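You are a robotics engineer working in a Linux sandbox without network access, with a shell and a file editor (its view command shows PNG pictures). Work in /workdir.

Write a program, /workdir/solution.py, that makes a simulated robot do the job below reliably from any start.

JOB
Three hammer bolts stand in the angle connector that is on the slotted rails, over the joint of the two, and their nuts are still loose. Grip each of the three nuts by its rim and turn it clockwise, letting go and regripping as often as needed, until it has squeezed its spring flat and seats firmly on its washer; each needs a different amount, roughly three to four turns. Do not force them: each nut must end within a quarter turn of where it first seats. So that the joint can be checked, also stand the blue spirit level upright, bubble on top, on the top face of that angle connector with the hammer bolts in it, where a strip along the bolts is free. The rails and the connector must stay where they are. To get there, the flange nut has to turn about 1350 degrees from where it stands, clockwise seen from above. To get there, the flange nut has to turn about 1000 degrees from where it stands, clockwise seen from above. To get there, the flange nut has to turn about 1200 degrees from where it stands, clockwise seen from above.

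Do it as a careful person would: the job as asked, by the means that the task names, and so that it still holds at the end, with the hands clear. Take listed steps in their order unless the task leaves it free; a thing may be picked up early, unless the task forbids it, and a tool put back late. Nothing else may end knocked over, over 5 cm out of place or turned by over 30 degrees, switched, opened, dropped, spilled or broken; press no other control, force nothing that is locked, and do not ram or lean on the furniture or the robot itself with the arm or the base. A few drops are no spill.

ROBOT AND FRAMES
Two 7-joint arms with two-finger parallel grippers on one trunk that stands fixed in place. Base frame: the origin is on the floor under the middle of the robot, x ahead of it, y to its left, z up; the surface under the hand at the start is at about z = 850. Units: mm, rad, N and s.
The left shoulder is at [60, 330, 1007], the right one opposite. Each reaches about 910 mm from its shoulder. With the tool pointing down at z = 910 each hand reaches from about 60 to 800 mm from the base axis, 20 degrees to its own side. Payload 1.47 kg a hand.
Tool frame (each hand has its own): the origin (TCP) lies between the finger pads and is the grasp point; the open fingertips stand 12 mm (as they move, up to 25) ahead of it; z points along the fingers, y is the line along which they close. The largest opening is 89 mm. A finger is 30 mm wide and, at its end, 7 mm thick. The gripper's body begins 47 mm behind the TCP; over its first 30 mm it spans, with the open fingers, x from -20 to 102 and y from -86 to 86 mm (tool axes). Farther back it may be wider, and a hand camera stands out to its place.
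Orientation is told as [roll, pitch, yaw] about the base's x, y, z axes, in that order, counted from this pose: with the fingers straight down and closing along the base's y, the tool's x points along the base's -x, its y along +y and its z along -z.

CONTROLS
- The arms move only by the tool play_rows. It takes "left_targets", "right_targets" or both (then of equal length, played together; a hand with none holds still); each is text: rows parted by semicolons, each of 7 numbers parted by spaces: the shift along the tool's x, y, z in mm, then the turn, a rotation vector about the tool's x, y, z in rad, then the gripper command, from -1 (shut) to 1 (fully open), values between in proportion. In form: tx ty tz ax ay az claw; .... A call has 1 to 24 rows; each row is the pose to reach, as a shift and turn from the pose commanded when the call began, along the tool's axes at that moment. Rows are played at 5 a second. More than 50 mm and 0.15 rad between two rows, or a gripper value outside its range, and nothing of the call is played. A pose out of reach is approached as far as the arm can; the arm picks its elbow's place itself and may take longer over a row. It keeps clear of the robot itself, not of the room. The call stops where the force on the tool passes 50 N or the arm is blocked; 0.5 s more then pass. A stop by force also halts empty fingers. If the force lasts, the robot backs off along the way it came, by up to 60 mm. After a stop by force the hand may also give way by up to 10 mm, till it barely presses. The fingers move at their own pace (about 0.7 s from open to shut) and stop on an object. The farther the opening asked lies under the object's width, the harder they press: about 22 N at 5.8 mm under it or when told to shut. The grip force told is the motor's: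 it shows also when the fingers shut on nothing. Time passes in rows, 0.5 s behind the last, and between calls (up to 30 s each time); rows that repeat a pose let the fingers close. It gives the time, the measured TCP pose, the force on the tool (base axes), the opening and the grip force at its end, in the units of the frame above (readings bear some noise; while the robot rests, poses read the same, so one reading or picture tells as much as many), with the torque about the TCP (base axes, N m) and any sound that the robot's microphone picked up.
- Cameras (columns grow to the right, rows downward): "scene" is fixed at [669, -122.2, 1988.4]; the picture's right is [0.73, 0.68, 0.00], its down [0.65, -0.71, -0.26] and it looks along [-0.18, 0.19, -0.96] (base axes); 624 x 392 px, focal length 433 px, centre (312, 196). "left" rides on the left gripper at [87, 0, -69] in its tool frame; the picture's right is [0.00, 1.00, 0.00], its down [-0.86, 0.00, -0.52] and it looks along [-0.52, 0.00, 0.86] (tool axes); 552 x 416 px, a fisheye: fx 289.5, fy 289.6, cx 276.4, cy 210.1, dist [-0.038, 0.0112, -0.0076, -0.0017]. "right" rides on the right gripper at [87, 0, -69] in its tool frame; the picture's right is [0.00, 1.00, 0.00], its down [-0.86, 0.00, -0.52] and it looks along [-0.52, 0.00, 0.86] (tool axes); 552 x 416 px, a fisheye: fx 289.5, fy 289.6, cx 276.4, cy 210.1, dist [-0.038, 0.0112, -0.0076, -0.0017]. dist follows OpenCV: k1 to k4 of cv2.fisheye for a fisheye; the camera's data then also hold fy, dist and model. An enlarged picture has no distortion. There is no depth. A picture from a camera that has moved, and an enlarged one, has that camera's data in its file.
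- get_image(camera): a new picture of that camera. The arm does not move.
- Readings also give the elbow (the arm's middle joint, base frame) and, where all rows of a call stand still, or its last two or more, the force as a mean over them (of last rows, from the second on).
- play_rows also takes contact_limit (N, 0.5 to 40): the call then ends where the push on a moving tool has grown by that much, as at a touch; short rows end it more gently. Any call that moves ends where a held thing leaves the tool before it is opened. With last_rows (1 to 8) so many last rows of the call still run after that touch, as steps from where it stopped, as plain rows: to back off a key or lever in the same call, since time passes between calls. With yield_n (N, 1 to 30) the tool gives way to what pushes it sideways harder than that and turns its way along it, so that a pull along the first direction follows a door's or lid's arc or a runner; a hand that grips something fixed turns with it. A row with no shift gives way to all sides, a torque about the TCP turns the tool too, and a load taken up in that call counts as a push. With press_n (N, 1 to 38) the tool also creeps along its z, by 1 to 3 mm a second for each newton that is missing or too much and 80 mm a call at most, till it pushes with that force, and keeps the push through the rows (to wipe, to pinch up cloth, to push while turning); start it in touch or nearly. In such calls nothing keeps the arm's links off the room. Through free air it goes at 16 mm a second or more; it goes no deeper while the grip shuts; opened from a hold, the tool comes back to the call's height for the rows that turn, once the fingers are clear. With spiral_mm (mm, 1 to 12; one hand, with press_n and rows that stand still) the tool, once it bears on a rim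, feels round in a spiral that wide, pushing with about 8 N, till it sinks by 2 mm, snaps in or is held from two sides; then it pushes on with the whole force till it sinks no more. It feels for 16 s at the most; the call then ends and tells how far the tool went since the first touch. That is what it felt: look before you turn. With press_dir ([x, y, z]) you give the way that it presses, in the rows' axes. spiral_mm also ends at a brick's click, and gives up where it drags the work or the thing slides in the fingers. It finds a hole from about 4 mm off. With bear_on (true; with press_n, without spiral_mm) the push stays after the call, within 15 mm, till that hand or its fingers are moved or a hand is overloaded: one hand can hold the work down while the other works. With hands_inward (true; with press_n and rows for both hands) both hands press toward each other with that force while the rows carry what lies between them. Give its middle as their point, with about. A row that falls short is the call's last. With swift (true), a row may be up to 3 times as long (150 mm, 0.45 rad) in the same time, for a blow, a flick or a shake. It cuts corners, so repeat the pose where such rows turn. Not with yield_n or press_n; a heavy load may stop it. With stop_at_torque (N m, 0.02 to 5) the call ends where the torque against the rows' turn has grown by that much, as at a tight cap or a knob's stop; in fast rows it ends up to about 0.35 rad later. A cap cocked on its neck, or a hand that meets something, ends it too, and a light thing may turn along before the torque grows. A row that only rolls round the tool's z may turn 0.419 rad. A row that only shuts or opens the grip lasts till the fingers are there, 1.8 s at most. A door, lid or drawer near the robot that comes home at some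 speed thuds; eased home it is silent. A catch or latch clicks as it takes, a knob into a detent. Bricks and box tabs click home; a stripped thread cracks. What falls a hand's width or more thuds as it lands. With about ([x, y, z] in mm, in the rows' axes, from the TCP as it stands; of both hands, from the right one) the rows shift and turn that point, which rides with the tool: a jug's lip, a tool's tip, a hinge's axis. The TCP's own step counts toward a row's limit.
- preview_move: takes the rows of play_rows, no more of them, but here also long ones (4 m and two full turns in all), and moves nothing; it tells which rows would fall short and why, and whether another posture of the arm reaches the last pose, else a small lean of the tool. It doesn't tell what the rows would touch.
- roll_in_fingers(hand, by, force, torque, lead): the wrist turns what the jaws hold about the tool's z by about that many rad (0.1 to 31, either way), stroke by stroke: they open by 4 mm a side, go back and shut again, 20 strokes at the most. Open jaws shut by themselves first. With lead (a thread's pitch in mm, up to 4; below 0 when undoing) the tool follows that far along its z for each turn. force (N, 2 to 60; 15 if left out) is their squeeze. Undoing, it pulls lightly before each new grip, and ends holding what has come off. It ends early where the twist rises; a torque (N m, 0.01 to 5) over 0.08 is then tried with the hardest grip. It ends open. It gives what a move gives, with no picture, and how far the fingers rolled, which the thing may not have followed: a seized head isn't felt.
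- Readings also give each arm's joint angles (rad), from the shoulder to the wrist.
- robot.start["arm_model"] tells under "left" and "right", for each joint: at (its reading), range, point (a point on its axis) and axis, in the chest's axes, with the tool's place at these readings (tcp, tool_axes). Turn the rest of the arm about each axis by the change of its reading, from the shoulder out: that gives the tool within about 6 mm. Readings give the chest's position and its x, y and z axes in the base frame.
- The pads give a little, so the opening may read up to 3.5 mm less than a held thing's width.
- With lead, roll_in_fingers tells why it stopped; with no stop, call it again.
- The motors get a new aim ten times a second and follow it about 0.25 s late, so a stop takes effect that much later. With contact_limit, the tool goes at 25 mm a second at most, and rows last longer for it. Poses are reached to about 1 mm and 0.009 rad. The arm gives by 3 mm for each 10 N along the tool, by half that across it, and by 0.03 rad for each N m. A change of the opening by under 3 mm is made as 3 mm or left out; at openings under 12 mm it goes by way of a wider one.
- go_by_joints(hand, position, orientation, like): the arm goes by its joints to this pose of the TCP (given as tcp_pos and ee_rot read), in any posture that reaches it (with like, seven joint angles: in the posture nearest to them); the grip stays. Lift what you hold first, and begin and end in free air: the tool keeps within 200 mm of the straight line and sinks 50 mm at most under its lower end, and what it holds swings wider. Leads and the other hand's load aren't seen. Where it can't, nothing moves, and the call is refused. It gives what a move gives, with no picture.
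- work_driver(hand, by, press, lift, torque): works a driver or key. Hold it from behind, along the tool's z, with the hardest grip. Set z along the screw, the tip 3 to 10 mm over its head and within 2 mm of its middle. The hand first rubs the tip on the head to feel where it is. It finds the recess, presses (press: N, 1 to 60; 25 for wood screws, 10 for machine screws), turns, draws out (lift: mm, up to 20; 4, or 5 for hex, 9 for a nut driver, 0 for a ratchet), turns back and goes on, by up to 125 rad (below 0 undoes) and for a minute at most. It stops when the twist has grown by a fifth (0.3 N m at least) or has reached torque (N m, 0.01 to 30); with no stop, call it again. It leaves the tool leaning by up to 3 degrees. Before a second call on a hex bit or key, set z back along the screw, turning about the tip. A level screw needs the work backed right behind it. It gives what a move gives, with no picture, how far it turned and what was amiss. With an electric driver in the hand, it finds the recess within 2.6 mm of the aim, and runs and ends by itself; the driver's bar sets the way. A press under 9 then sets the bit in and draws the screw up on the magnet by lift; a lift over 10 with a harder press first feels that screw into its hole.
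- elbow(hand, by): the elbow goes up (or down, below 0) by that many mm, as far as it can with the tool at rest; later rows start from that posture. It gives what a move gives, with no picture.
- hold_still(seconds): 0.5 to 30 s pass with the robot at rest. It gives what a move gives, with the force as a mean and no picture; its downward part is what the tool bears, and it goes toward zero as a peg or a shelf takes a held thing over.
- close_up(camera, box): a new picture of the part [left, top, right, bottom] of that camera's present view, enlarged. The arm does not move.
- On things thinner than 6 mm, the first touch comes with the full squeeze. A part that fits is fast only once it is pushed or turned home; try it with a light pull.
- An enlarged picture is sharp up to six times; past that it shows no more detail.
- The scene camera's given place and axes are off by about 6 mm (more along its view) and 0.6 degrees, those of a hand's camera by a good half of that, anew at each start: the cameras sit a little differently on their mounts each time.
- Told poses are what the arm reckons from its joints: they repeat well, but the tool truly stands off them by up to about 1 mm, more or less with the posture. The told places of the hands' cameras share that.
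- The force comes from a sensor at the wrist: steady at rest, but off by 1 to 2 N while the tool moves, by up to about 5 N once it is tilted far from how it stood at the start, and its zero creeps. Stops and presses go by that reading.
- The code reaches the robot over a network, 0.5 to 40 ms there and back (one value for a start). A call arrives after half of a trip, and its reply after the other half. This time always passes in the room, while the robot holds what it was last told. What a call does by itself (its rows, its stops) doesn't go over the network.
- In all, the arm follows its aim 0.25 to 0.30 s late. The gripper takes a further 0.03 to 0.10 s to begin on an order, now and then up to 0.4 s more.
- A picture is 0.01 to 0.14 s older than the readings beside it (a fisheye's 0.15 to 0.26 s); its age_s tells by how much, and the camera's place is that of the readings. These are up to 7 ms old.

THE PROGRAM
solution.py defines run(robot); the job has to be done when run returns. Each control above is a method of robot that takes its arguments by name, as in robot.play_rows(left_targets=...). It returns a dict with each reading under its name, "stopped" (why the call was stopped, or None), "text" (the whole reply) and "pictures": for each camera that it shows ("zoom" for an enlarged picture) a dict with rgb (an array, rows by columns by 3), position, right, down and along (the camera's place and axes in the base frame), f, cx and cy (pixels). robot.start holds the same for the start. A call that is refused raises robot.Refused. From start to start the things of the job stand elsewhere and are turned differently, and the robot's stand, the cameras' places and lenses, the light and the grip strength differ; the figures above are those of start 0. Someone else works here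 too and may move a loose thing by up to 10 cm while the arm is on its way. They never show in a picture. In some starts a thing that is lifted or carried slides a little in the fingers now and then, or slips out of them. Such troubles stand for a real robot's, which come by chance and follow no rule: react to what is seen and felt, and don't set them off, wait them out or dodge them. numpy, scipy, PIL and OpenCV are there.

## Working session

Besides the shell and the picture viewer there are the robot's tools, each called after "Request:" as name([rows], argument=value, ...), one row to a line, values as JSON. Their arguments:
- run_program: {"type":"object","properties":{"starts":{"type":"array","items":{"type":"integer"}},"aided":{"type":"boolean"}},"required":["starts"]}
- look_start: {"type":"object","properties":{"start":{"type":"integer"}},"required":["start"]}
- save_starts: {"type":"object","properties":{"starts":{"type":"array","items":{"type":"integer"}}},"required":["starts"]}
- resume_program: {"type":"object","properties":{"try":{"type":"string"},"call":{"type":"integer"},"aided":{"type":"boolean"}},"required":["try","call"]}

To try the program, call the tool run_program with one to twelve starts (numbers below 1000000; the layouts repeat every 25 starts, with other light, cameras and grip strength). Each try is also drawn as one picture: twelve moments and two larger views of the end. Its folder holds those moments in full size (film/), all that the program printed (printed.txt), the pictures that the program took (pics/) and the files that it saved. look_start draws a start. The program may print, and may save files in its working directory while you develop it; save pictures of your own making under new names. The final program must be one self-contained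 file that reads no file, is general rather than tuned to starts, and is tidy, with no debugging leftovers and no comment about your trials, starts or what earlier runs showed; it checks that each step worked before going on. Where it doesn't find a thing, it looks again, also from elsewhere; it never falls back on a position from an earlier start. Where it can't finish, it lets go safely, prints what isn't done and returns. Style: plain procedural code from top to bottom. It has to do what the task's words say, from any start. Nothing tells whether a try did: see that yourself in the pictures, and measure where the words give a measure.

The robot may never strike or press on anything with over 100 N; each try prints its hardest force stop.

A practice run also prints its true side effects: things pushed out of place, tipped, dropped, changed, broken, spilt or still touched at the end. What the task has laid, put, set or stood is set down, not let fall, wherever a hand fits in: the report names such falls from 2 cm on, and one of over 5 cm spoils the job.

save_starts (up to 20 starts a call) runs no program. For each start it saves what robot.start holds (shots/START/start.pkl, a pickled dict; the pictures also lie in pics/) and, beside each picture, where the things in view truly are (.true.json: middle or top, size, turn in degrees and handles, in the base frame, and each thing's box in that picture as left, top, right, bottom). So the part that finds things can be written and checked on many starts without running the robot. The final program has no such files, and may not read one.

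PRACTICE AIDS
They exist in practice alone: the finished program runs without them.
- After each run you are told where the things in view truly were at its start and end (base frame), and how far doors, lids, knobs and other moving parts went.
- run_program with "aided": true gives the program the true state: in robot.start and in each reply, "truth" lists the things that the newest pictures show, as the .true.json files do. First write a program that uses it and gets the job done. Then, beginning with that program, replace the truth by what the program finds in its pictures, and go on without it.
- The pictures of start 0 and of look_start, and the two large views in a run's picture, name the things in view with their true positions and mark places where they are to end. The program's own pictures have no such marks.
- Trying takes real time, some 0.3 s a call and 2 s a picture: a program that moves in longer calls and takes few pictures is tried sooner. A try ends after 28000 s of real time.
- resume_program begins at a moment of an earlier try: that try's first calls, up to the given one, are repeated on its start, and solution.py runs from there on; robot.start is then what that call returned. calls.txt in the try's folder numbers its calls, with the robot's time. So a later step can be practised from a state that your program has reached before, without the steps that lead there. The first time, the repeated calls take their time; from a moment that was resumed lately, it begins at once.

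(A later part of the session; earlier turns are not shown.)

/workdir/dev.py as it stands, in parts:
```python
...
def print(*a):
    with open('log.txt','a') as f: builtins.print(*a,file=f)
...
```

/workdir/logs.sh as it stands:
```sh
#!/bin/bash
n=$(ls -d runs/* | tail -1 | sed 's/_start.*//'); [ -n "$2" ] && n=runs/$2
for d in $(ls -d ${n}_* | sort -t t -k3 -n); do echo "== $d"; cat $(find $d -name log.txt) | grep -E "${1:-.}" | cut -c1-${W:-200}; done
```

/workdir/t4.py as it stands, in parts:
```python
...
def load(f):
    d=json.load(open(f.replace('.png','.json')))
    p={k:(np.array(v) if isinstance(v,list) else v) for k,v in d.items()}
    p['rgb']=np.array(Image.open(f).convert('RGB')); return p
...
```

Request:
run_program(starts=[119,120,121,122,123,124])

```text
start 119: the program ran to its end; ended at 326 s after 195 calls; force stops 0; side effects: none; picture: runs/019_start119/film.png
truly, at the start (base frame, mm): flange nut middle [453.0, -102.0, 975.0], turned to 700.0 degrees (shut 0.0, open 2051.0); flange nut middle [451.0, -2.0, 974.0], turned to 1050.0 degrees (shut 0.0, open 2051.0); flange nut middle [450.0, 98.0, 975.0], turned to 850.0 degrees (shut 0.0, open 2051.0); spirit level middle [796.0, 33.0, 876.0], turned 141.0 degrees; angle connector middle [434.0, 73.0, 916.0], turned 90.0 degrees; sprung washer middle [453.0, -102.0, 961.0], slid to 8.0 (shut 0.0, open 18.0); hammer bolt middle [453.0, -102.0, 965.0], turned 91.0 degrees; sprung washer middle [451.0, -2.0, 961.0], slid to 8.0 (shut 0.0, open 18.0); hammer bolt middle [451.0, -2.0, 965.0], turned 91.0 degrees; slotted rail middle [455.0, -242.0, 900.0], turned 91.0 degrees; sprung washer middle [450.0, 98.0, 961.0], slid to 8.0 (shut 0.0, open 18.0); hammer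 bolt middle [450.0, 98.0, 965.0], turned 90.0 degrees
truly, at the end (base frame, mm): flange nut middle [452.0, -103.0, 969.0], turned to 2054.0 degrees (shut 0.0, open 2051.0); flange nut middle [451.0, -2.0, 969.0], turned to 2054.8 degrees (shut 0.0, open 2051.0); flange nut middle [450.0, 96.0, 969.0], turned to 2054.3 degrees (shut 0.0, open 2051.0); spirit level middle [412.0, 74.0, 984.0], turned 91.0 degrees; angle connector middle [435.0, 72.0, 916.0], turned 91.0 degrees; slotted rail middle [450.0, 341.0, 900.0], turned 90.0 degrees; direction switch middle [567.0, -573.0, 1013.0], slid to 5.0 (shut -5.0, open 5.0); impact wrench middle [577.0, -579.0, 993.0], turned -95.0 degrees; slotted rail middle [455.0, -242.0, 900.0], turned 91.0 degrees; pack release key middle [522.0, -574.0, 921.0], slid to -0.0 (shut 0.0, open 4.0)
truly, parts that move: flange nut turns from 0 (shut) to 2051 (open) degrees: 700 at the start, 700 to 700 on the way, 700 at the end; flange nut turns from 0 (shut) to 2051 (open) degrees: 1050 at the start, 1050 to 1050 on the way, 1050 at the end; flange nut turns from 0 (shut) to 2051 (open) degrees: 850 at the start, 850 to 850 on the way, 850 at the end; sprung washer slides from 0 (shut) to 18 (open) mm: 8 at the start, 7.9 to 8 on the way, 7.9 at the end; direction switch slides from -5 (shut) to 5 (open) mm: 5 at the start, 5 to 5 on the way, 5 at the end; pack release key slides from 0 (shut) to 4 (open) mm: -0 at the start, -0 to -0 on the way, -0 at the end; wrench trigger slides from 0 (shut) to 8 (open) mm: -0 at the start, -0 to -0 on the way, -0 at the end; flange nut turns from 0 (shut) to 3703 (open) degrees: -0 at the start, -0 to -0 on the way, -0 at the end

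start 120: the program ran to its end; ended at 298 s after 177 calls; force stops 0; side effects: none; picture: runs/019_start120/film.png
truly, at the start (base frame, mm): flange nut middle [453.0, -52.0, 975.0], turned to 700.0 degrees (shut 0.0, open 2051.0); flange nut middle [451.0, 48.0, 974.0], turned to 1050.0 degrees (shut 0.0, open 2051.0); flange nut middle [450.0, 148.0, 975.0], turned to 850.0 degrees (shut 0.0, open 2051.0); spirit level middle [727.0, 218.0, 876.0], turned -117.0 degrees; angle connector middle [434.0, 123.0, 916.0], turned 90.0 degrees; sprung washer middle [453.0, -52.0, 961.0], slid to 8.0 (shut 0.0, open 18.0); hammer bolt middle [453.0, -52.0, 965.0], turned 91.0 degrees; sprung washer middle [451.0, 48.0, 961.0], slid to 8.0 (shut 0.0, open 18.0); hammer bolt middle [451.0, 48.0, 965.0], turned 91.0 degrees; slotted rail middle [455.0, -192.0, 900.0], turned 91.0 degrees; sprung washer middle [450.0, 148.0, 961.0], slid to 8.0 (shut 0.0, open 18.0); hammer bolt middle [450.0, 148.0, 965.0], turned 90.0 degrees
truly, at the end (base frame, mm): flange nut middle [453.0, -52.0, 969.0], turned to 2054.2 degrees (shut 0.0, open 2051.0); flange nut middle [451.0, 48.0, 969.0], turned to 2054.4 degrees (shut 0.0, open 2051.0); flange nut middle [450.0, 148.0, 969.0], turned to 2055.0 degrees (shut 0.0, open 2051.0); spirit level middle [414.0, 119.0, 984.0], turned -89.0 degrees; angle connector middle [433.0, 123.0, 916.0], turned 90.0 degrees; slotted rail middle [450.0, 391.0, 900.0], turned 90.0 degrees; direction switch middle [567.0, -523.0, 1013.0], slid to 5.0 (shut -5.0, open 5.0); impact wrench middle [577.0, -529.0, 993.0], turned -95.0 degrees; pack release key middle [522.0, -524.0, 921.0], slid to -0.0 (shut 0.0, open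 4.0); sprung washer middle [450.0, 148.0, 961.0], slid to 7.9 (shut 0.0, open 18.0); hammer bolt middle [450.0, 148.0, 965.0], turned 86.0 degrees; slotted rail middle [455.0, -192.0, 900.0], turned 91.0 degrees
truly, parts that move: flange nut turns from 0 (shut) to 2051 (open) degrees: 700 at the start, 700 to 700 on the way, 700 at the end; flange nut turns from 0 (shut) to 2051 (open) degrees: 1050 at the start, 1050 to 1050.6 on the way, 1050.6 at the end; flange nut turns from 0 (shut) to 2051 (open) degrees: 850 at the start, 843.8 to 850 on the way, 843.8 at the end; sprung washer slides from 0 (shut) to 18 (open) mm: 8 at the start, 7.9 to 8 on the way, 7.9 at the end; direction switch slides from -5 (shut) to 5 (open) mm: 5 at the start, 5 to 5 on the way, 5 at the end; pack release key slides from 0 (shut) to 4 (open) mm: -0 at the start, -0 to -0 on the way, -0 at the end; wrench trigger slides from 0 (shut) to 8 (open) mm: -0 at the start, -0 to -0 on the way, -0 at the end; flange nut turns from 0 (shut) to 3703 (open) degrees: -0 at the start, -0 to -0 on the way, -0 at the end

start 121: the program ran to its end; ended at 291 s after 176 calls; force stops 0; side effects: none; picture: runs/019_start121/film.png
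truly, at the start (base frame, mm): flange nut middle [453.0, -2.0, 975.0], turned to 700.0 degrees (shut 0.0, open 2051.0); flange nut middle [451.0, 98.0, 974.0], turned to 1050.0 degrees (shut 0.0, open 2051.0); flange nut middle [450.0, 198.0, 975.0], turned to 850.0 degrees (shut 0.0, open 2051.0); spirit level middle [724.0, 145.0, 876.0], turned -36.0 degrees; angle connector middle [434.0, 173.0, 916.0], turned 90.0 degrees; sprung washer middle [453.0, -2.0, 961.0], slid to 8.0 (shut 0.0, open 18.0); hammer bolt middle [453.0, -2.0, 965.0], turned 91.0 degrees; sprung washer middle [450.0, 198.0, 961.0], slid to 8.0 (shut 0.0, open 18.0); hammer bolt middle [450.0, 198.0, 965.0], turned 90.0 degrees; sprung washer middle [451.0, 98.0, 961.0], slid to 8.0 (shut 0.0, open 18.0); hammer bolt middle [451.0, 98.0, 965.0], turned 91.0 degrees; slotted rail middle [455.0, -142.0, 900.0], turned 91.0 degrees; slotted rail middle [450.0, 441.0, 900.0], turned 90.0 degrees
truly, at the end (base frame, mm): flange nut middle [453.0, -2.0, 969.0], turned to 2055.5 degrees (shut 0.0, open 2051.0); flange nut middle [451.0, 98.0, 969.0], turned to 2054.9 degrees (shut 0.0, open 2051.0); flange nut middle [450.0, 197.0, 969.0], turned to 2054.9 degrees (shut 0.0, open 2051.0); spirit level middle [415.0, 172.0, 984.0], turned -90.0 degrees; angle connector middle [434.0, 173.0, 916.0], turned 90.0 degrees; slotted rail middle [450.0, 441.0, 900.0], turned 90.0 degrees; direction switch middle [566.0, -473.0, 1013.0], slid to 5.0 (shut -5.0, open 5.0); impact wrench middle [577.0, -479.0, 993.0], turned -95.0 degrees; sprung washer middle [450.0, 197.0, 961.0], slid to 7.9 (shut 0.0, open 18.0); hammer bolt middle [450.0, 197.0, 965.0], turned 87.0 degrees; pack release key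 middle [522.0, -474.0, 921.0], slid to -0.0 (shut 0.0, open 4.0)
truly, parts that move: flange nut turns from 0 (shut) to 2051 (open) degrees: 700 at the start, 700 to 700 on the way, 700 at the end; flange nut turns from 0 (shut) to 2051 (open) degrees: 1050 at the start, 1050 to 1055 on the way, 1055 at the end; flange nut turns from 0 (shut) to 2051 (open) degrees: 850 at the start, 849.9 to 850 on the way, 849.9 at the end; sprung washer slides from 0 (shut) to 18 (open) mm: 8 at the start, 7.9 to 8 on the way, 7.9 at the end; direction switch slides from -5 (shut) to 5 (open) mm: 5 at the start, 5 to 5 on the way, 5 at the end; pack release key slides from 0 (shut) to 4 (open) mm: -0 at the start, -0 to -0 on the way, -0 at the end; wrench trigger slides from 0 (shut) to 8 (open) mm: -0 at the start, -0 to -0 on the way, -0 at the end; flange nut turns from 0 (shut) to 3703 (open) degrees: -0 at the start, -0 to -0 on the way, -0 at the end

start 122: the program ran to its end; ended at 289 s after 178 calls; force stops 0; side effects: none; picture: runs/019_start122/film.png
truly, at the start (base frame, mm): flange nut middle [453.0, -52.0, 975.0], turned to 700.0 degrees (shut 0.0, open 2051.0); flange nut middle [451.0, 48.0, 974.0], turned to 1050.0 degrees (shut 0.0, open 2051.0); flange nut middle [450.0, 148.0, 975.0], turned to 850.0 degrees (shut 0.0, open 2051.0); spirit level middle [639.0, -35.0, 876.0], turned 117.0 degrees; angle connector middle [434.0, 123.0, 916.0], turned 90.0 degrees; sprung washer middle [453.0, -52.0, 961.0], slid to 8.0 (shut 0.0, open 18.0); hammer bolt middle [453.0, -52.0, 965.0], turned 91.0 degrees; sprung washer middle [450.0, 148.0, 961.0], slid to 8.0 (shut 0.0, open 18.0); hammer bolt middle [450.0, 148.0, 965.0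], turned 90.0 degrees; sprung washer middle [451.0, 48.0, 961.0], slid to 8.0 (shut 0.0, open 18.0); hammer bolt middle [451.0, 48.0, 965.0], turned 91.0 degrees; slotted rail middle [455.0, -192.0, 900.0], turned 91.0 degrees
truly, at the end (base frame, mm): flange nut middle [453.0, -52.0, 969.0], turned to 2056.2 degrees (shut 0.0, open 2051.0); flange nut middle [451.0, 48.0, 969.0], turned to 2055.0 degrees (shut 0.0, open 2051.0); flange nut middle [450.0, 148.0, 969.0], turned to 2054.4 degrees (shut 0.0, open 2051.0); spirit level middle [414.0, 123.0, 984.0], turned 91.0 degrees; angle connector middle [433.0, 124.0, 916.0], turned 90.0 degrees; slotted rail middle [450.0, 391.0, 900.0], turned 90.0 degrees; direction switch middle [567.0, -523.0, 1013.0], slid to 5.0 (shut -5.0, open 5.0); impact wrench middle [577.0, -529.0, 993.0], turned -95.0 degrees; pack release key middle [522.0, -524.0, 921.0], slid to -0.0 (shut 0.0, open 4.0); sprung washer middle [450.0, 148.0, 961.0], slid to 7.9 (shut 0.0, open 18.0); hammer bolt middle [450.0, 148.0, 965.0], turned 86.0 degrees; slotted rail middle [455.0, -192.0, 900.0], turned 91.0 degrees
truly, parts that move: flange nut turns from 0 (shut) to 2051 (open) degrees: 700 at the start, 700 to 700 on the way, 700 at the end; flange nut turns from 0 (shut) to 2051 (open) degrees: 1050 at the start, 1050 to 1050.8 on the way, 1050.8 at the end; flange nut turns from 0 (shut) to 2051 (open) degrees: 850 at the start, 843.6 to 850 on the way, 843.6 at the end; sprung washer slides from 0 (shut) to 18 (open) mm: 8 at the start, -0 to 8 on the way, 7.9 at the end; direction switch slides from -5 (shut) to 5 (open) mm: 5 at the start, 5 to 5 on the way, 5 at the end; pack release key slides from 0 (shut) to 4 (open)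 mm: -0 at the start, -0 to -0 on the way, -0 at the end; wrench trigger slides from 0 (shut) to 8 (open) mm: -0 at the start, -0 to -0 on the way, -0 at the end; flange nut turns from 0 (shut) to 3703 (open) degrees: -0 at the start, -0 to -0 on the way, -0 at the end

start 123: the program ran to its end; ended at 307 s after 190 calls; force stops 0; side effects: none; picture: runs/019_start123/film.png
truly, at the start (base frame, mm): flange nut middle [453.0, -102.0, 975.0], turned to 700.0 degrees (shut 0.0, open 2051.0); flange nut middle [451.0, -2.0, 974.0], turned to 1050.0 degrees (shut 0.0, open 2051.0); flange nut middle [450.0, 98.0, 975.0], turned to 850.0 degrees (shut 0.0, open 2051.0); spirit level middle [747.0, 35.0, 876.0], turned -163.0 degrees; angle connector middle [434.0, 73.0, 916.0], turned 90.0 degrees; sprung washer middle [450.0, 98.0, 961.0], slid to 8.0 (shut 0.0, open 18.0); hammer bolt middle [450.0, 98.0, 965.0], turned 90.0 degrees; sprung washer middle [451.0, -2.0, 961.0], slid to 8.0 (shut 0.0, open 18.0); hammer bolt middle [451.0, -2.0, 965.0], turned 91.0 degrees; sprung washer middle [453.0, -102.0, 961.0], slid to 8.0 (shut 0.0, open 18.0); hammer bolt middle [453.0, -102.0, 965.0], turned 91.0 degrees; slotted rail middle [450.0, 341.0, 900.0], turned 90.0 degrees; slotted rail middle [455.0, -242.0, 900.0], turned 91.0 degrees
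truly, at the end (base frame, mm): flange nut middle [453.0, -102.0, 969.0], turned to 2056.0 degrees (shut 0.0, open 2051.0); flange nut middle [451.0, -2.0, 969.0], turned to 2054.7 degrees (shut 0.0, open 2051.0); flange nut middle [450.0, 99.0, 969.0], turned to 2054.6 degrees (shut 0.0, open 2051.0); spirit level middle [414.0, 76.0, 984.0], turned -89.0 degrees; angle connector middle [434.0, 73.0, 916.0], turned 90.0 degrees; slotted rail middle [450.0, 341.0, 900.0], turned 90.0 degrees; direction switch middle [567.0, -573.0, 1013.0], slid to 5.0 (shut -5.0, open 5.0); impact wrench middle [577.0, -579.0, 993.0], turned -95.0 degrees; slotted rail middle [455.0, -242.0, 900.0], turned 91.0 degrees; pack release key middle [522.0, -574.0, 921.0], slid to -0.0 (shut 0.0, open 4.0)
truly, parts that move: flange nut turns from 0 (shut) to 2051 (open) degrees: 700 at the start, 700 to 700 on the way, 700 at the end; flange nut turns from 0 (shut) to 2051 (open) degrees: 1050 at the start, 1050 to 1050.5 on the way, 1050.5 at the end; flange nut turns from 0 (shut) to 2051 (open) degrees: 850 at the start, 849.7 to 850 on the way, 849.7 at the end; sprung washer slides from 0 (shut) to 18 (open) mm: 8 at the start, 7.9 to 8 on the way, 7.9 at the end; direction switch slides from -5 (shut) to 5 (open) mm: 5 at the start, 5 to 5 on the way, 5 at the end; pack release key slides from 0 (shut) to 4 (open) mm: -0 at the start, -0 to -0 on the way, -0 at the end; wrench trigger slides from 0 (shut) to 8 (open) mm: -0 at the start, -0 to -0 on the way, -0 at the end; flange nut turns from 0 (shut) to 3703 (open) degrees: -0 at the start, -0 to -0 on the way, -0 at the end

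start 124: the program ran to its end; ended at 296 s after 180 calls; force stops 0; side effects: none; picture: runs/019_start124/film.png
truly, at the start (base frame, mm): flange nut middle [453.0, -52.0, 975.0], turned to 700.0 degrees (shut 0.0, open 2051.0); flange nut middle [451.0, 48.0, 974.0], turned to 1050.0 degrees (shut 0.0, open 2051.0); flange nut middle [450.0, 148.0, 975.0], turned to 850.0 degrees (shut 0.0, open 2051.0); spirit level middle [599.0, -46.0, 876.0], turned 98.0 degrees; angle connector middle [434.0, 123.0, 916.0], turned 90.0 degrees; sprung washer middle [453.0, -52.0, 961.0], slid to 8.0 (shut 0.0, open 18.0); hammer bolt middle [453.0, -52.0, 965.0], turned 91.0 degrees; sprung washer middle [451.0, 48.0, 961.0], slid to 8.0 (shut 0.0, open 18.0); hammer bolt middle [451.0, 48.0, 965.0], turned 91.0 degrees; sprung washer middle [450.0, 148.0, 961.0], slid to 8.0 (shut 0.0, open 18.0); hammer bolt middle [450.0, 148.0, 965.0], turned 90.0 degrees; slotted rail middle [455.0, -192.0, 900.0], turned 91.0 degrees; slotted rail middle [450.0, 391.0, 900.0], turned 90.0 degrees
truly, at the end (base frame, mm): flange nut middle [453.0, -53.0, 969.0], turned to 2056.2 degrees (shut 0.0, open 2051.0); flange nut middle [451.0, 47.0, 969.0], turned to 2054.8 degrees (shut 0.0, open 2051.0); flange nut middle [449.0, 148.0, 969.0], turned to 2055.4 degrees (shut 0.0, open 2051.0); spirit level middle [414.0, 121.0, 984.0], turned 91.0 degrees; angle connector middle [434.0, 123.0, 916.0], turned 90.0 degrees; slotted rail middle [450.0, 391.0, 900.0], turned 90.0 degrees; direction switch middle [566.0, -523.0, 1013.0], slid to 5.0 (shut -5.0, open 5.0); impact wrench middle [577.0, -529.0, 993.0], turned -95.0 degrees; pack release key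 middle [522.0, -524.0, 921.0], slid to -0.0 (shut 0.0, open 4.0); sprung washer middle [449.0, 148.0, 961.0], slid to 7.9 (shut 0.0, open 18.0); hammer bolt middle [449.0, 148.0, 965.0], turned 89.0 degrees; slotted rail middle [455.0, -192.0, 900.0], turned 91.0 degrees
truly, parts that move: flange nut turns from 0 (shut) to 2051 (open) degrees: 700 at the start, 700 to 700 on the way, 700 at the end; flange nut turns from 0 (shut) to 2051 (open) degrees: 1050 at the start, 1050 to 1051 on the way, 1051 at the end; flange nut turns from 0 (shut) to 2051 (open) degrees: 850 at the start, 842.3 to 850 on the way, 842.3 at the end; sprung washer slides from 0 (shut) to 18 (open) mm: 8 at the start, -0 to 8 on the way, 7.9 at the end; direction switch slides from -5 (shut) to 5 (open) mm: 5 at the start, 5 to 5 on the way, 5 at the end; pack release key slides from 0 (shut) to 4 (open) mm: -0 at the start, -0 to -0 on the way, -0 at the end; wrench trigger slides from 0 (shut) to 8 (open) mm: -0 at the start, -0 to -0 on the way, -0 at the end; flange nut turns from 0 (shut) to 3703 (open) degrees: -0 at the start, -0 to -0 on the way, -0 at the end
```

View /workdir/runs/019_start119/film.png

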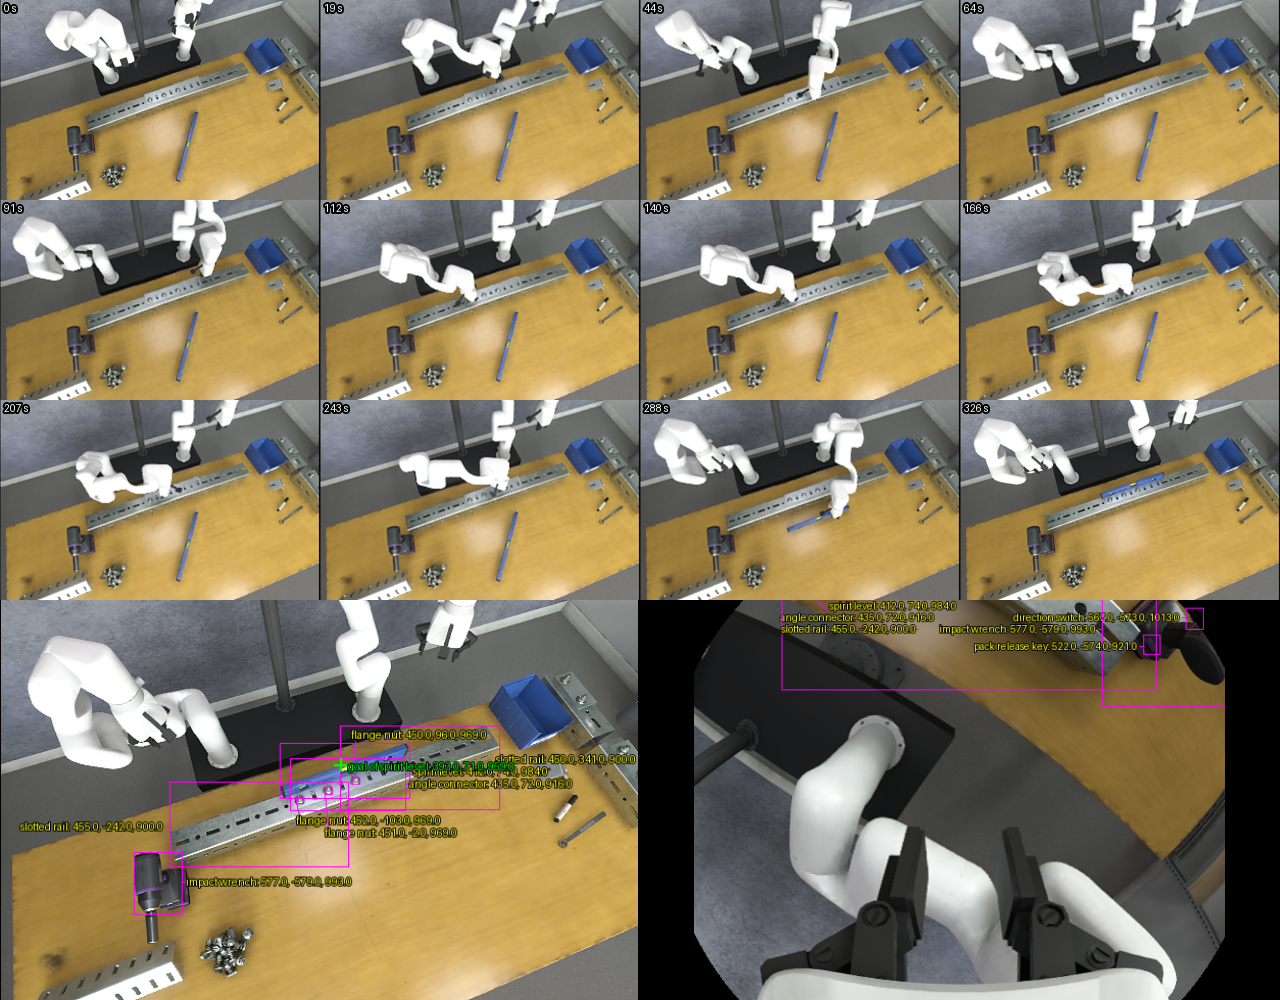

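```bash
cd /workdir; W=190 ./logs.sh 'one|Stopped|left the|blocked|short|heard|seated'; cat runs/019_start119/printed.txt | head; W=210 ./logs.sh 'seat_nut' | sed -n 1,45p
```

```text
== runs/019_start119
The nuts are seated and the level stands on the connector.
== runs/019_start120
The nuts are seated and the level stands on the connector.
== runs/019_start121
The nuts are seated and the level stands on the connector.
== runs/019_start122
The nuts are seated and the level stands on the connector.
== runs/019_start123
The nuts are seated and the level stands on the connector.
== runs/019_start124
The nuts are seated and the level stands on the connector.
== runs/019_start119
  . 94.4 seat_nut/travel/park/rise l p 407.2 296.8 1054.8 r -0.00 0.00 1.59 F -0.7 -0.2 -0.4 T 0.03 -0.10 -0.01 o 0.0 [] [] 
  . 96.1 seat_nut/travel/park l p 250.7 419.3 1221.4 r 0.00 0.00 1.59 F 0.3 -0.4 -0.4 T 0.05 0.03 0.00 o 0.0 [] [] 
  . 99.0 seat_nut/travel r p 453.5 -104.0 1053.3 r -0.00 -0.00 -1.05 F -0.2 -0.1 0.0 T 0.02 -0.03 0.01 o 31.9 [] [] 
  . 101.8 seat_nut r p 452.6 -103.7 999.1 r -0.00 -0.00 -1.05 F 0.0 0.4 -0.4 T -0.07 0.02 0.01 o 31.9 [] [] 
  . 102.5 seat_nut r p 453.2 -103.6 999.1 r 0.00 -0.00 -1.05 F 2.0 1.4 -0.1 T -0.03 -0.05 0.00 o 19.7 [] [] 
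  . 105.1 seat_nut r p 452.4 -101.7 998.8 r 0.00 -0.01 2.09 F -2.8 2.7 0.0 T 0.05 0.11 0.04 o 18.0 [] [] 
  . 106.0 seat_nut r p 453.5 -103.5 998.4 r 0.00 -0.01 2.09 F -0.1 0.4 -0.3 T -0.06 -0.01 0.00 o 31.9 [] [] 
  . 108.3 seat_nut r p 453.7 -103.6 998.7 r -0.00 0.00 -1.04 F -0.1 -0.1 -0.3 T 0.02 -0.01 0.00 o 31.9 [] [] 
  . 109.5 seat_nut r p 453.6 -103.6 998.6 r -0.00 0.00 -1.04 F -0.5 0.0 -0.3 T -0.01 -0.03 0.02 o 18.0 [] [] 
  . 111.7 seat_nut r p 451.6 -100.5 998.7 r -0.00 -0.01 2.09 F -3.2 4.6 1.3 T 0.15 0.02 0.04 o 18.0 [] [] 
  . 113.0 seat_nut r p 451.6 -100.4 998.7 r -0.00 -0.01 2.09 F -0.3 0.4 0.0 T -0.06 -0.05 0.01 o 31.9 [] [] 
  . 115.2 seat_nut r p 452.9 -103.4 998.2 r 0.00 0.01 -1.04 F -0.3 0.5 -0.1 T -0.08 -0.03 0.01 o 31.9 [] [] 
  . 116.3 seat_nut r p 453.4 -103.4 997.9 r -0.00 0.00 -1.04 F 0.1 1.5 0.1 T -0.03 -0.07 0.01 o 18.0 [] [] 
  . 118.6 seat_nut r p 452.1 -100.9 998.0 r -0.00 -0.01 2.10 F -4.3 4.4 1.3 T 0.06 -0.07 0.03 o 18.0 [] [] 
  . 120.0 seat_nut r p 452.1 -100.8 998.0 r -0.00 -0.01 2.10 F -0.3 0.1 -0.1 T -0.02 -0.05 0.01 o 31.9 [] [] 
  . 122.2 seat_nut r p 453.7 -104.0 997.4 r -0.00 0.00 -1.04 F -0.1 0.2 0.1 T -0.03 -0.03 0.01 o 31.9 [] [] 
  . 123.1 seat_nut r p 453.6 -104.0 997.3 r -0.01 0.00 -1.04 F -0.5 0.3 -0.2 T -0.05 0.01 0.03 o 17.7 [] [] 
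  . 125.3 seat_nut r p 452.0 -100.3 997.4 r -0.00 -0.01 2.09 F -1.6 6.4 0.0 T 0.16 0.06 0.05 o 18.0 [] [] 
  . 126.6 seat_nut r p 452.0 -100.3 997.4 r -0.00 -0.01 2.09 F -0.2 0.4 0.0 T -0.06 -0.04 0.01 o 31.9 [] [] 
  . 128.8 seat_nut r p 454.0 -104.0 996.1 r 0.00 0.01 -1.05 F -0.3 0.1 0.1 T -0.04 -0.05 0.01 o 31.9 [] [] 
  . 130.0 seat_nut r p 453.7 -103.0 995.8 r -0.00 0.00 -1.04 F -0.4 1.0 -0.3 T -0.01 -0.14 0.02 o 17.7 [] [] 
  . 132.1 seat_nut r p 452.3 -100.6 995.8 r -0.00 -0.01 2.09 F -1.2 5.0 0.9 T 0.07 0.03 0.03 o 18.0 [] [] 
  . 133.5 seat_nut r p 452.3 -100.6 995.8 r -0.00 -0.01 2.09 F -0.1 0.0 -0.3 T 0.00 -0.02 0.01 o 31.9 [] [] 
  . 136.6 seat_nut r p 453.7 -103.5 996.0 r -0.01 0.00 -1.05 F -0.2 0.0 -0.2 T 0.00 -0.04 0.01 o 31.9 [] [] 
  . 137.6 seat_nut r p 453.9 -103.4 996.1 r -0.01 0.00 -1.05 F 0.3 0.4 -0.1 T 0.00 -0.07 0.01 o 18.0 [] [] 
  . 139.9 seat_nut r p 452.1 -100.8 996.1 r -0.00 -0.01 2.10 F -2.1 3.8 1.6 T 0.16 -0.08 0.05 o 18.0 [] [] 
  . 141.2 seat_nut r p 452.1 -100.8 996.0 r -0.00 -0.01 2.09 F -0.3 0.3 0.1 T -0.04 -0.04 0.01 o 31.9 [] [] 
  . 143.4 seat_nut r p 452.6 -103.3 994.7 r 0.00 0.00 -1.04 F -0.5 0.3 -0.4 T -0.03 -0.06 0.02 o 31.9 [] [] 
  . 144.6 seat_nut r p 453.2 -103.5 994.0 r 0.00 0.00 -1.04 F 0.7 0.8 -0.1 T -0.08 -0.08 0.03 o 17.7 [] [] 
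  . 146.7 seat_nut r p 451.7 -101.0 994.2 r -0.00 -0.01 2.09 F -0.7 4.9 -0.3 T 0.13 0.02 0.04 o 18.0 [] [] 
  . 148.1 seat_nut r p 451.7 -101.0 994.2 r -0.00 -0.01 2.09 F -0.2 0.3 -0.2 T -0.03 -0.04 0.01 o 31.9 [] [] 
  . 150.3 seat_nut r p 453.5 -103.2 994.1 r 0.00 0.01 -1.04 F -0.3 0.1 0.6 T -0.02 -0.04 0.01 o 31.9 [] [] 
  . 151.2 seat_nut r p 453.7 -103.4 993.9 r 0.00 0.01 -1.05 F -0.1 0.0 -0.1 T 0.07 -0.01 0.02 o 18.0 [] [] 
  . 152.9 seat_nut r p 452.5 -102.4 994.0 r -0.01 -0.01 -2.69 F -0.9 -0.4 0.6 T 0.06 -0.02 -0.02 o 20.3 [] [] stopped in row 6 (right hand): the torque grew by the amount
  . 154.2 seat_nut r p 452.4 -102.4 994.0 r -0.00 0.00 -2.69 F -0.1 0.2 0.0 T -0.03 -0.01 0.01 o 32.5 [] [] 
  . 154.9 seat_nut r p 453.3 -103.8 993.1 r -0.00 0.00 -2.55 F -0.1 0.7 -0.1 T -0.10 -0.03 0.02 o 32.5 [] [] 
  . 156.1 seat_nut r p 452.3 -102.7 992.9 r -0.00 0.00 -2.54 F -1.3 2.9 -0.1 T -0.07 -0.03 0.03 o 19.7 [] [] 
  . 158.0 seat_nut r p 451.5 -102.5 993.0 r -0.00 -0.00 -2.83 F -0.2 0.1 0.0 T 0.02 0.01 0.02 o 20.0 [] [] stopped in row 8 (right hand): the torque grew by the amount
  . 159.3 seat_nut r p 452.3 -103.0 993.2 r 0.00 0.00 -2.83 F -0.1 0.0 -0.3 T 0.00 -0.01 0.01 o 31.9 [] [] 
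  . 160.3 seat_nut/travel/rise r p 451.6 -102.7 1055.3 r 0.00 0.01 -2.83 F -0.1 0.5 -0.5 T -0.08 -0.01 0.02 o 31.9 [] [] 
  . 161.8 seat_nut/travel r p 451.7 -102.6 1055.3 r -0.00 0.00 -0.87 F -0.4 0.5 -0.1 T -0.08 -0.06 0.00 o 31.9 [] [] 
  . 163.2 seat_nut/travel r p 450.5 -2.7 1055.0 r 0.00 -0.00 -0.87 F -0.4 0.5 -0.3 T -0.07 -0.07 0.01 o 31.9 [] [] 
  . 165.9 seat_nut r p 449.8 -2.7 1000.3 r 0.00 -0.00 -0.87 F 0.0 0.3 -0.1 T -0.04 0.00 0.00 o 31.9 [] [] 
  . 167.2 seat_nut r p 450.4 -2.2 999.5 r 0.00 0.01 -0.87 F 1.7 2.7 0.0 T -0.01 -0.08 -0.01 o 18.0 [] [] 
```

```bash
cd /workdir && ls runs/019_start119 runs/019_start119/film; python - <<'E'
from PIL import Image
i=Image.open('/workdir/runs/019_start119/film.png').crop((230,700,600,860)).resize((1480,640),Image.LANCZOS); i.save('/workdir/view/m.png')
import json
for t in json.load(open('/workdir/shots/19/pics/000_scene.true.json'))['things']:
    if t['name'] in('spirit level','angle connector','slotted rail') or 'goal' in t['name']: print(t)
print(json.load(open('/workdir/shots/19/pics/000_scene.true.json')).keys())
E
```

```text
runs/019_start119:
calls.txt
film
film.png
log.txt
pics
printed.txt
solution.py

runs/019_start119/film:
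00_0s.png
01_19s.png
02_44s.png
03_64s.png
04_91s.png
05_112s.png
06_140s.png
07_166s.png
08_207s.png
09_243s.png
10_288s.png
11_326s.png
{'name': 'spirit level', 'centre': [796.0, 33.0, 876.0], 'size': [450.0, 22.0, 52.0], 'yaw': 141.0, 'tilt': 0, 'foot_top_z': [850.0, 902.0], 'box': [92, 178, 269, 298]}
{'name': 'angle connector', 'centre': [434.0, 73.0, 916.0], 'size': [400.0, 84.0, 84.0], 'yaw': 90.0, 'tilt': 0, 'foot_top_z': [874.0, 958.0], 'box': [318, 138, 383, 334]}
{'name': 'slotted rail', 'centre': [450.0, 341.0, 900.0], 'size': [582.0, 100.0, 100.0], 'yaw': 90.0, 'tilt': 0, 'foot_top_z': [850.0, 950.0], 'box': [315, 221, 387, 392]}
{'name': 'slotted rail', 'centre': [455.0, -242.0, 900.0], 'size': [582.0, 100.0, 100.0], 'yaw': 91.0, 'tilt': 0, 'foot_top_z': [850.0, 950.0], 'box': [285, 0, 351, 230]}
dict_keys(['time_s', 'things'])
```

View /workdir/view/m.png

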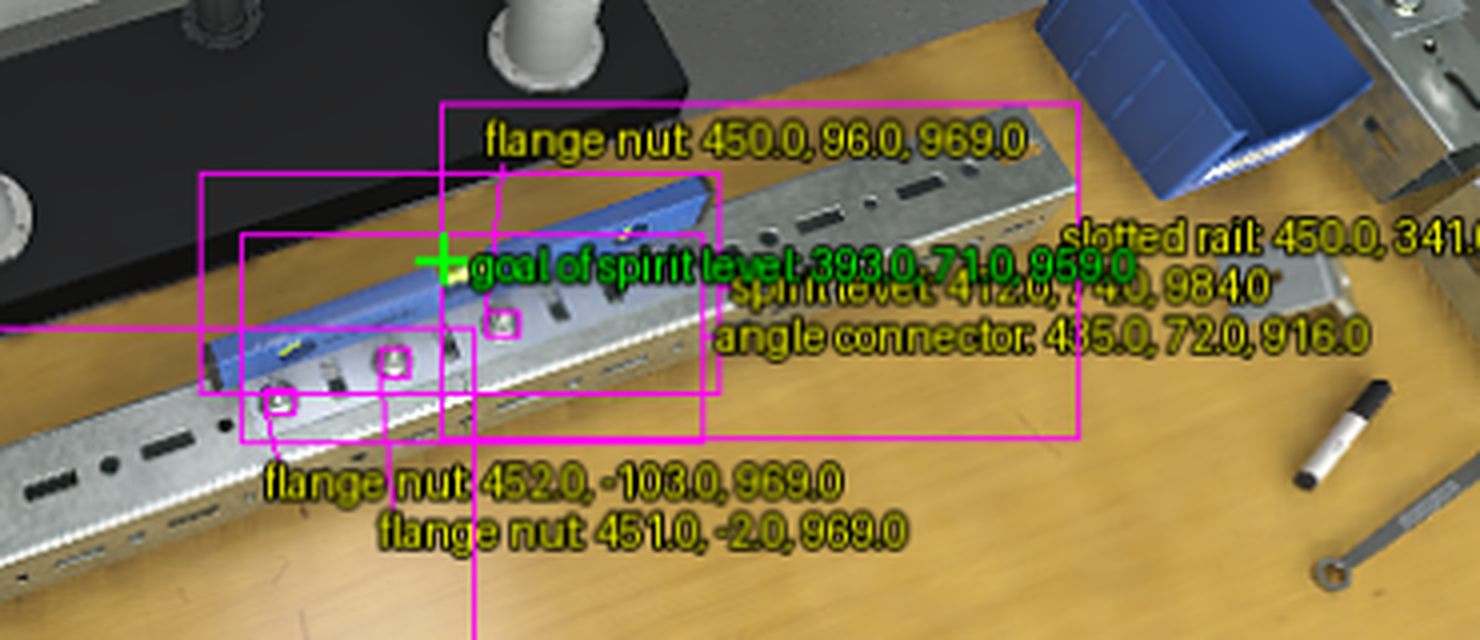

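```bash
cd /workdir && ls runs | tr '\n' ' '; echo; for d in runs/0{0,1}*; do if grep -qs -i "left the tool\|held thing" $d/log.txt $d/printed.txt $d/calls.txt; then echo "== $d $(grep -hi "left the tool\|held thing" $d/log.txt $d/printed.txt | wc -l)"; fi; done; head -5 runs/014_start9/calls.txt; grep -n -i "held" runs/014_start9/log.txt | cut -c1-250
```

```text
003_start0 004_start0 005_start0 006_start0 007_start0 008_start0 008_start4 008_start9 009_start1 009_start10 009_start11 009_start12 009_start13 009_start2 009_start3 009_start5 009_start6 009_start7 009_start8 009_start9 010_start14 010_start15 010_start16 010_start17 010_start18 010_start19 010_start20 010_start21 010_start22 010_start23 010_start24 010_start30 011_start0 011_start1 011_start2 011_start3 012_start1 013_start1 013_start3 014_start9 015_start9 016_start9 017_start0 017_start2 017_start3 017_start4 017_start6 017_start7 017_start8 017_start9 018_start1 018_start10 018_start11 018_start12 018_start13 018_start14 018_start15 018_start16 018_start17 018_start18 018_start4 018_start5 019_start119 019_start120 019_start121 019_start122 019_start123 019_start124 
== runs/008_start9 1
== runs/009_start12 1
== runs/009_start5 1
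== runs/010_start16 4
== runs/010_start18 2
== runs/010_start19 4
== runs/010_start23 4
== runs/015_start9 1
1 2.8 s play_rows
2 6.1 s play_rows
3 7.6 s play_rows
4 10.6 s play_rows
5 11.4 s play_rowsgrep: runs/008_start9/log.txt: No such file or directory
```

```bash
cd /workdir && for d in 008_start9 009_start12 009_start5 010_start16 010_start18 010_start19 010_start23 015_start9; do echo "== $d $(wc -l < runs/$d/calls.txt) calls"; cat runs/$d/printed.txt runs/$d/log.txt 2>/dev/null | grep -n -i -B1 -A2 "left the tool\|held thing" | cut -c1-230 | head -12; done; sed -n '/^def run/,$p' runs/010_start16/solution.py | head -70
```

```text
== 008_start9 17 calls
10-lift15 t 14.6 [601.1, -37.0, 902.5] [0.0, 0.0, -1.623] F [0.0, 0.0, -4.0] T [0.0, 0.0, 0.0] o 21.9 24.8 | ([601.0, -37.0, 890.0], 87.0, 0, [450.0, 22.0, 52.0])  
11:lift t 15.9 [601.3, -37.0, 1000.2] [0.0, 0.0, -1.623] F [0.5, -0.1, 0.0] T [0.01, 0.08, -0.01] o 0.0 19.0 | ([607.0, -36.0, 876.0], 88.0, 0, [450.0, 22.0, 52.0]) stopped in row 4 (right hand): the held thing left the tool; the 
12-carried t 18.6 [414.0, 123.3, 1053.4] [-0.003, 0.005, -1.574] F [-0.1, -0.1, -0.2] T [0.02, -0.01, 0.0] o 0.0 19.4 | ([607.0, -36.0, 876.0], 88.0, 0, [450.0, 22.0, 52.0])  
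13-   ([607.0, -36.0, 876.0], 88.0, 0, [450.0, 22.0, 52.0])
== 009_start12 37 calls
7-lift15 t 40.4 [596, 157, 903] Fz -3.6 o 22.1 | ([596.0, 157.0, 890.0], -90.0, 1, [863.0, 918.0]) [0, 0, 13]  
8:lift t 41.9 [596, 157, 1017] Fz 0.2 o 0.0 | ([597.0, 156.0, 876.0], -90.0, 0, [850.0, 902.0]) [1, -1, 141] stopped in row 4 (left hand): the held thing left the tool; the comman 
9-LOST
10-left 0
== 009_start5 14 calls
4-lift15 t 15.7 [628, 37, 902] Fz -4.0 o 21.9 | ([628.0, 37.0, 890.0], -88.0, 1, [862.0, 919.0]) [0, 0, 12]  
5:lift t 17.3 [628, 36, 1054] Fz 0.1 o 0.0 | ([677.0, 38.0, 861.0], -89.0, 90, [850.0, 872.0]) [1, -48, 193] stopped in row 5 (left hand): the held thing left the tool; the comman ['heard: thud']
6-LOST
7-TIPPED {'name': 'spirit level', 'centre': [677.0, 38.0, 861.0], 'size': [450.0, 22.0, 52.0], 'yaw': -89.0, 'tilt': 90, 'foot_top_z': [850.0, 872.0]}
== 010_start16 48 calls
6-shut t 33.0 [647, 131, 887] Fz -0.1 o 21.9 | ([647.0, 131.0, 876.0], -90.0, 0, [850.0, 902.0]) [0, 0, 11]  
7:lift t 34.7 [648, 132, 975] Fz 0.6 o 0.0 | ([649.0, 130.0, 876.0], -90.0, 0, [850.0, 902.0]) [2, -1, 99] stopped in row 7 (left hand): the held thing left the tool; the comman 
8:LOST 1 lift t 34.7 [648, 132, 975] Fz 0.6 o 0.0 | ([649.0, 130.0, 876.0], -90.0, 0, [850.0, 902.0]) [2, -1, 99] stopped in row 7 (left hand): the held thing left the tool; the comman 
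9-left 0
10-shut t 44.6 [649, 130, 889] Fz 1.9 o 21.9 | ([649.0, 130.0, 876.0], -90.0, 0, [850.0, 902.0]) [0, 0, 13]  
--
20-lift t 74.0 [649, 130, 1058] Fz -4.1 o 21.9 | ([650.0, 129.0, 1010.0], -90.0, 1, [983.0, 1036.0]) [1, -1, 48]  
21:carried t 77.0 [486, 168, 1059] Fz 0.4 o 0.0 | ([668.0, 169.0, 861.0], -92.0, 90, [850.0, 872.0]) [-2, -183, 197] stopped in row 12 (left hand): the held thing left the tool; the comma ['heard: thud']
22:LOST 3 carried t 77.0 [486, 168, 1059] Fz 0.4 o 0.0 | ([668.0, 169.0, 861.0], -92.0, 90, [850.0, 872.0]) [-2, -183, 197] stopped in row 12 (left hand): the held thing left the tool; the comma ['heard: thud']
== 010_start18 52 calls
15-shut t 52.3 [599, 129, 888] Fz 0.1 o 22.0 | ([599.0, 129.0, 876.0], -90.0, 0, [850.0, 902.0]) [0, 0, 12]  
16:lift t 53.6 [599, 129, 953] Fz 0.0 o 0.0 | ([601.0, 129.0, 876.0], -90.0, 0, [850.0, 902.0]) [0, -2, 77] stopped in row 5 (left hand): the held thing left the tool; the comman 
17:LOST 2 lift t 53.6 [599, 129, 953] Fz 0.0 o 0.0 | ([601.0, 129.0, 876.0], -90.0, 0, [850.0, 902.0]) [0, -2, 77] stopped in row 5 (left hand): the held thing left the tool; the comman 
18-left 0
19-shut t 63.9 [601, 129, 888] Fz 2.0 o 22.0 | ([601.0, 129.0, 876.0], -90.0, 0, [850.0, 902.0]) [0, 0, 13]  
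== 010_start19 51 calls
15-shut t 60.5 [598, 130, 888] Fz 0.0 o 22.1 | ([598.0, 130.0, 876.0], 90.0, 0, [850.0, 902.0]) [0, 0, 12]  
16:lift t 62.0 [598, 130, 963] Fz 0.3 o 0.0 | ([600.0, 131.0, 876.0], 90.0, 0, [850.0, 902.0]) [-1, -2, 87] stopped in row 6 (left hand): the held thing left the tool; the comman 
17:LOST 2 lift t 62.0 [598, 130, 963] Fz 0.3 o 0.0 | ([600.0, 131.0, 876.0], 90.0, 0, [850.0, 902.0]) [-1, -2, 87] stopped in row 6 (left hand): the held thing left the tool; the comman 
18-left 0
19-shut t 72.2 [600, 131, 888] Fz 2.0 o 22.1 | ([601.0, 131.0, 876.0], 90.0, 0, [850.0, 902.0]) [0, 0, 13]  
--
23-rise t 80.9 [414, 72, 1058] Fz -4.0 o 22.1 | ([414.0, 72.0, 1046.0], 90.0, 0, [1020.0, 1072.0]) [1, 0, 12]  
24:back t 84.1 [600, 131, 1058] Fz 0.0 o 0.0 | ([549.0, 126.0, 863.0], 90.0, 94, [851.0, 876.0]) [5, 52, 195] stopped in row 13 (left hand): the held thing left the tool; the comma ['heard: thud']
25:LOST 3 back t 84.1 [600, 131, 1058] Fz 0.0 o 0.0 | ([549.0, 126.0, 863.0], 90.0, 94, [851.0, 876.0]) [5, 52, 195] stopped in row 13 (left hand): the held thing left the tool; the comma ['heard: thud']
== 010_start23 49 calls
15-shut t 61.6 [596, 131, 888] Fz 0.2 o 22.0 | ([595.0, 131.0, 876.0], -90.0, 0, [850.0, 902.0]) [0, 0, 12]  
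16:lift t 64.4 [596, 131, 1044] Fz -0.2 o 0.0 | ([598.0, 131.0, 876.0], -90.0, 0, [850.0, 902.0]) [0, -2, 168] stopped in row 12 (left hand): the held thing left the tool; the comma ['heard: thud']
17:LOST 2 lift t 64.4 [596, 131, 1044] Fz -0.2 o 0.0 | ([598.0, 131.0, 876.0], -90.0, 0, [850.0, 902.0]) [0, -2, 168] stopped in row 12 (left hand): the held thing left the tool; the comma ['heard: thud']
18-left 0
19-shut t 73.0 [598, 131, 888] Fz 0.2 o 22.0 | ([597.0, 131.0, 876.0], -90.0, 0, [850.0, 902.0]) [0, 1, 12]  
20-lift t 76.0 [599, 131, 1058] Fz -4.3 o 22.0 | ([598.0, 130.0, 1010.0], -90.0, 0, [984.0, 1036.0]) [1, 0, 48]  
21:carried t 78.9 [432, 78, 1058] Fz 0.3 o 0.0 | ([616.0, 81.0, 862.0], -93.0, 90, [850.0, 874.0]) [-2, -183, 197] stopped in row 12 (left hand): the held thing left the tool; the comma 
22:LOST 3 carried t 78.9 [432, 78, 1058] Fz 0.3 o 0.0 | ([616.0, 81.0, 862.0], -93.0, 90, [850.0, 874.0]) [-2, -183, 197] stopped in row 12 (left hand): the held thing left the tool; the comma 
== 015_start9 93 calls
58-  . 148.0  r p 524.1 135.1 1095.9 r 1.57 -0.01 -1.57 F 2.5 0.5 -2.8 T 0.19 0.22 -0.06 o 74.8 [700, 1050, 850] [(534, 82, 1068, 92, 28)] 
59:  . 149.4  r p 484.9 15.9 1131.5 r 1.09 -0.00 -1.57 F 2.2 0.5 0.4 T -0.06 0.22 -0.06 o 72.1 [700, 1050, 850] [(544, 35, 991, 118, 89)] stopped in row 4 (right hand): the held thing left the tool;
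60-  . 152.4 park r p 249.7 -419.3 1219.9 r 0.00 0.01 -1.56 F -0.1 -0.2 0.4 T 0.02 -0.01 0.01 o 75.3 [700, 1050, 850] [(635, 111, 861, 87, 90)]  heard: thud
61-  . 154.5  l p 640.4 72.5 903.4 r 0.01 0.00 1.57 F -0.1 0.0 0.0 T 0.01 -0.03 -0.01 o 0.0 [700, 1050, 850] [(635, 111, 861, 87, 90)] 
def run(robot):
    init(robot)
    T=robot.start['truth']
    C=np.array([t for t in T if t['name']=='angle connector'][0]['centre'])
    L=lv(robot.start); print(lvs(robot.start))
    for h in SHOULDER: r=move(robot,h,[250,SIDE[h]*400,1200])
    last=None
    for attempt in range(4):
        r=robot.get_image(camera='scene')
        if lv(r) and lv(r)['centre']!=L['centre'] and attempt==0: print('MOVED EARLY',lvs(r))
        L=lv(r) or L
        if L['tilt']>10: print('TIPPED',L); return
        c=np.array(L['centre'],float); c[2]=888; a=np.radians(L['yaw']); u=np.array([np.cos(a),np.sin(a),0]); u*=np.sign(u[0])
        opts=sorted([(abs(d),stretch(h,c-d*u),h,d) for h in SHOULDER for d in [0,*range(-205,-29,5),*range(30,206,5)] if stretch(h,c-d*u+[0,0,35 if d else 170])<638])
        if not opts: print('OUT of reach'); return
        _,_,h,d=opts[0]; print(h,d)
        if last and last!=h: move(robot,last,[250,SIDE[last]*400,1200])
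        last=h
        g=c-d*u; yaw=near_yaw(h,g,a)
        inw=np.array([*(SHOULDER[h]-g[:2]),0]); inw/=np.linalg.norm(inw)
        r=move(robot,h,g+60*inw+[0,0,160],[0,0,yaw],gap=70,turn=0.14); r1=r
        r=move(robot,h,g+[0,0,45]); r2=r
        r=robot.get_image(camera=h); L2=lv(r)
        if L2 and np.linalg.norm(np.array(L2['centre'])-L['centre'])>4:
            say(r1,h,'MOVED over'); say(r2,h,'MOVED above'); move(robot,h,g+60*inw+[0,0,160]); L=L2; continue
        r=move(robot,h,g,contact_limit=6)
        r=move(robot,h,gap=0); say(r,h,'shut')
        if d:
            turn=(np.pi/2 if u[1]>0 else -np.pi/2)-np.arctan2(u[1],u[0])
            r=move(robot,h,g+[0,0,1],[0,0,yaw+turn],turn=0.08)
            if r['stopped']: say(r,h,'STOP swung')
            s=np.sign(u[1]); goal=np.array([C[0]+68+95,SIDE[h]*max(130,SIDE[h]*(g[1]+s*d))-s*d,889])
            r=move(robot,h,goal,step=25); say(r,h,'pulled')
            r=move(robot,h,gap=50)
            r=move(robot,h,goal+[0,0,150])
            continue
        goal=np.array([C[0]-20,C[1],996]); y2=near_yaw(h,goal,np.pi/2)
        lost=False
        for tag,p,y in [('lift',g+[0,0,170],yaw),('carried',goal+[0,0,62],y2),('low',goal+[0,0,25],y2),('rise',goal+[0,0,62],y2),('back',g+[0,0,170],yaw),('lower',g+[0,0,25],yaw)]:
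            r=move(robot,h,p,[0,0,y],step=15,turn=0.08); say(r,h,tag)
            if r['stopped'] or r[h+'_opening']<10: lost=True; break
        if lost:
            say(r,h,'LOST %d %s'%(attempt,tag)); move(robot,h,gap=50); move(robot,h,[*aim[h]['pose'][:2],1060]); robot.get_image(camera=h); continue
        r=move(robot,h,g-[0,0,15],contact_limit=6,step=2); say(r,h,'set')
        r=move(robot,h,gap=40)
        r=move(robot,h,g+[0,0,120])
```

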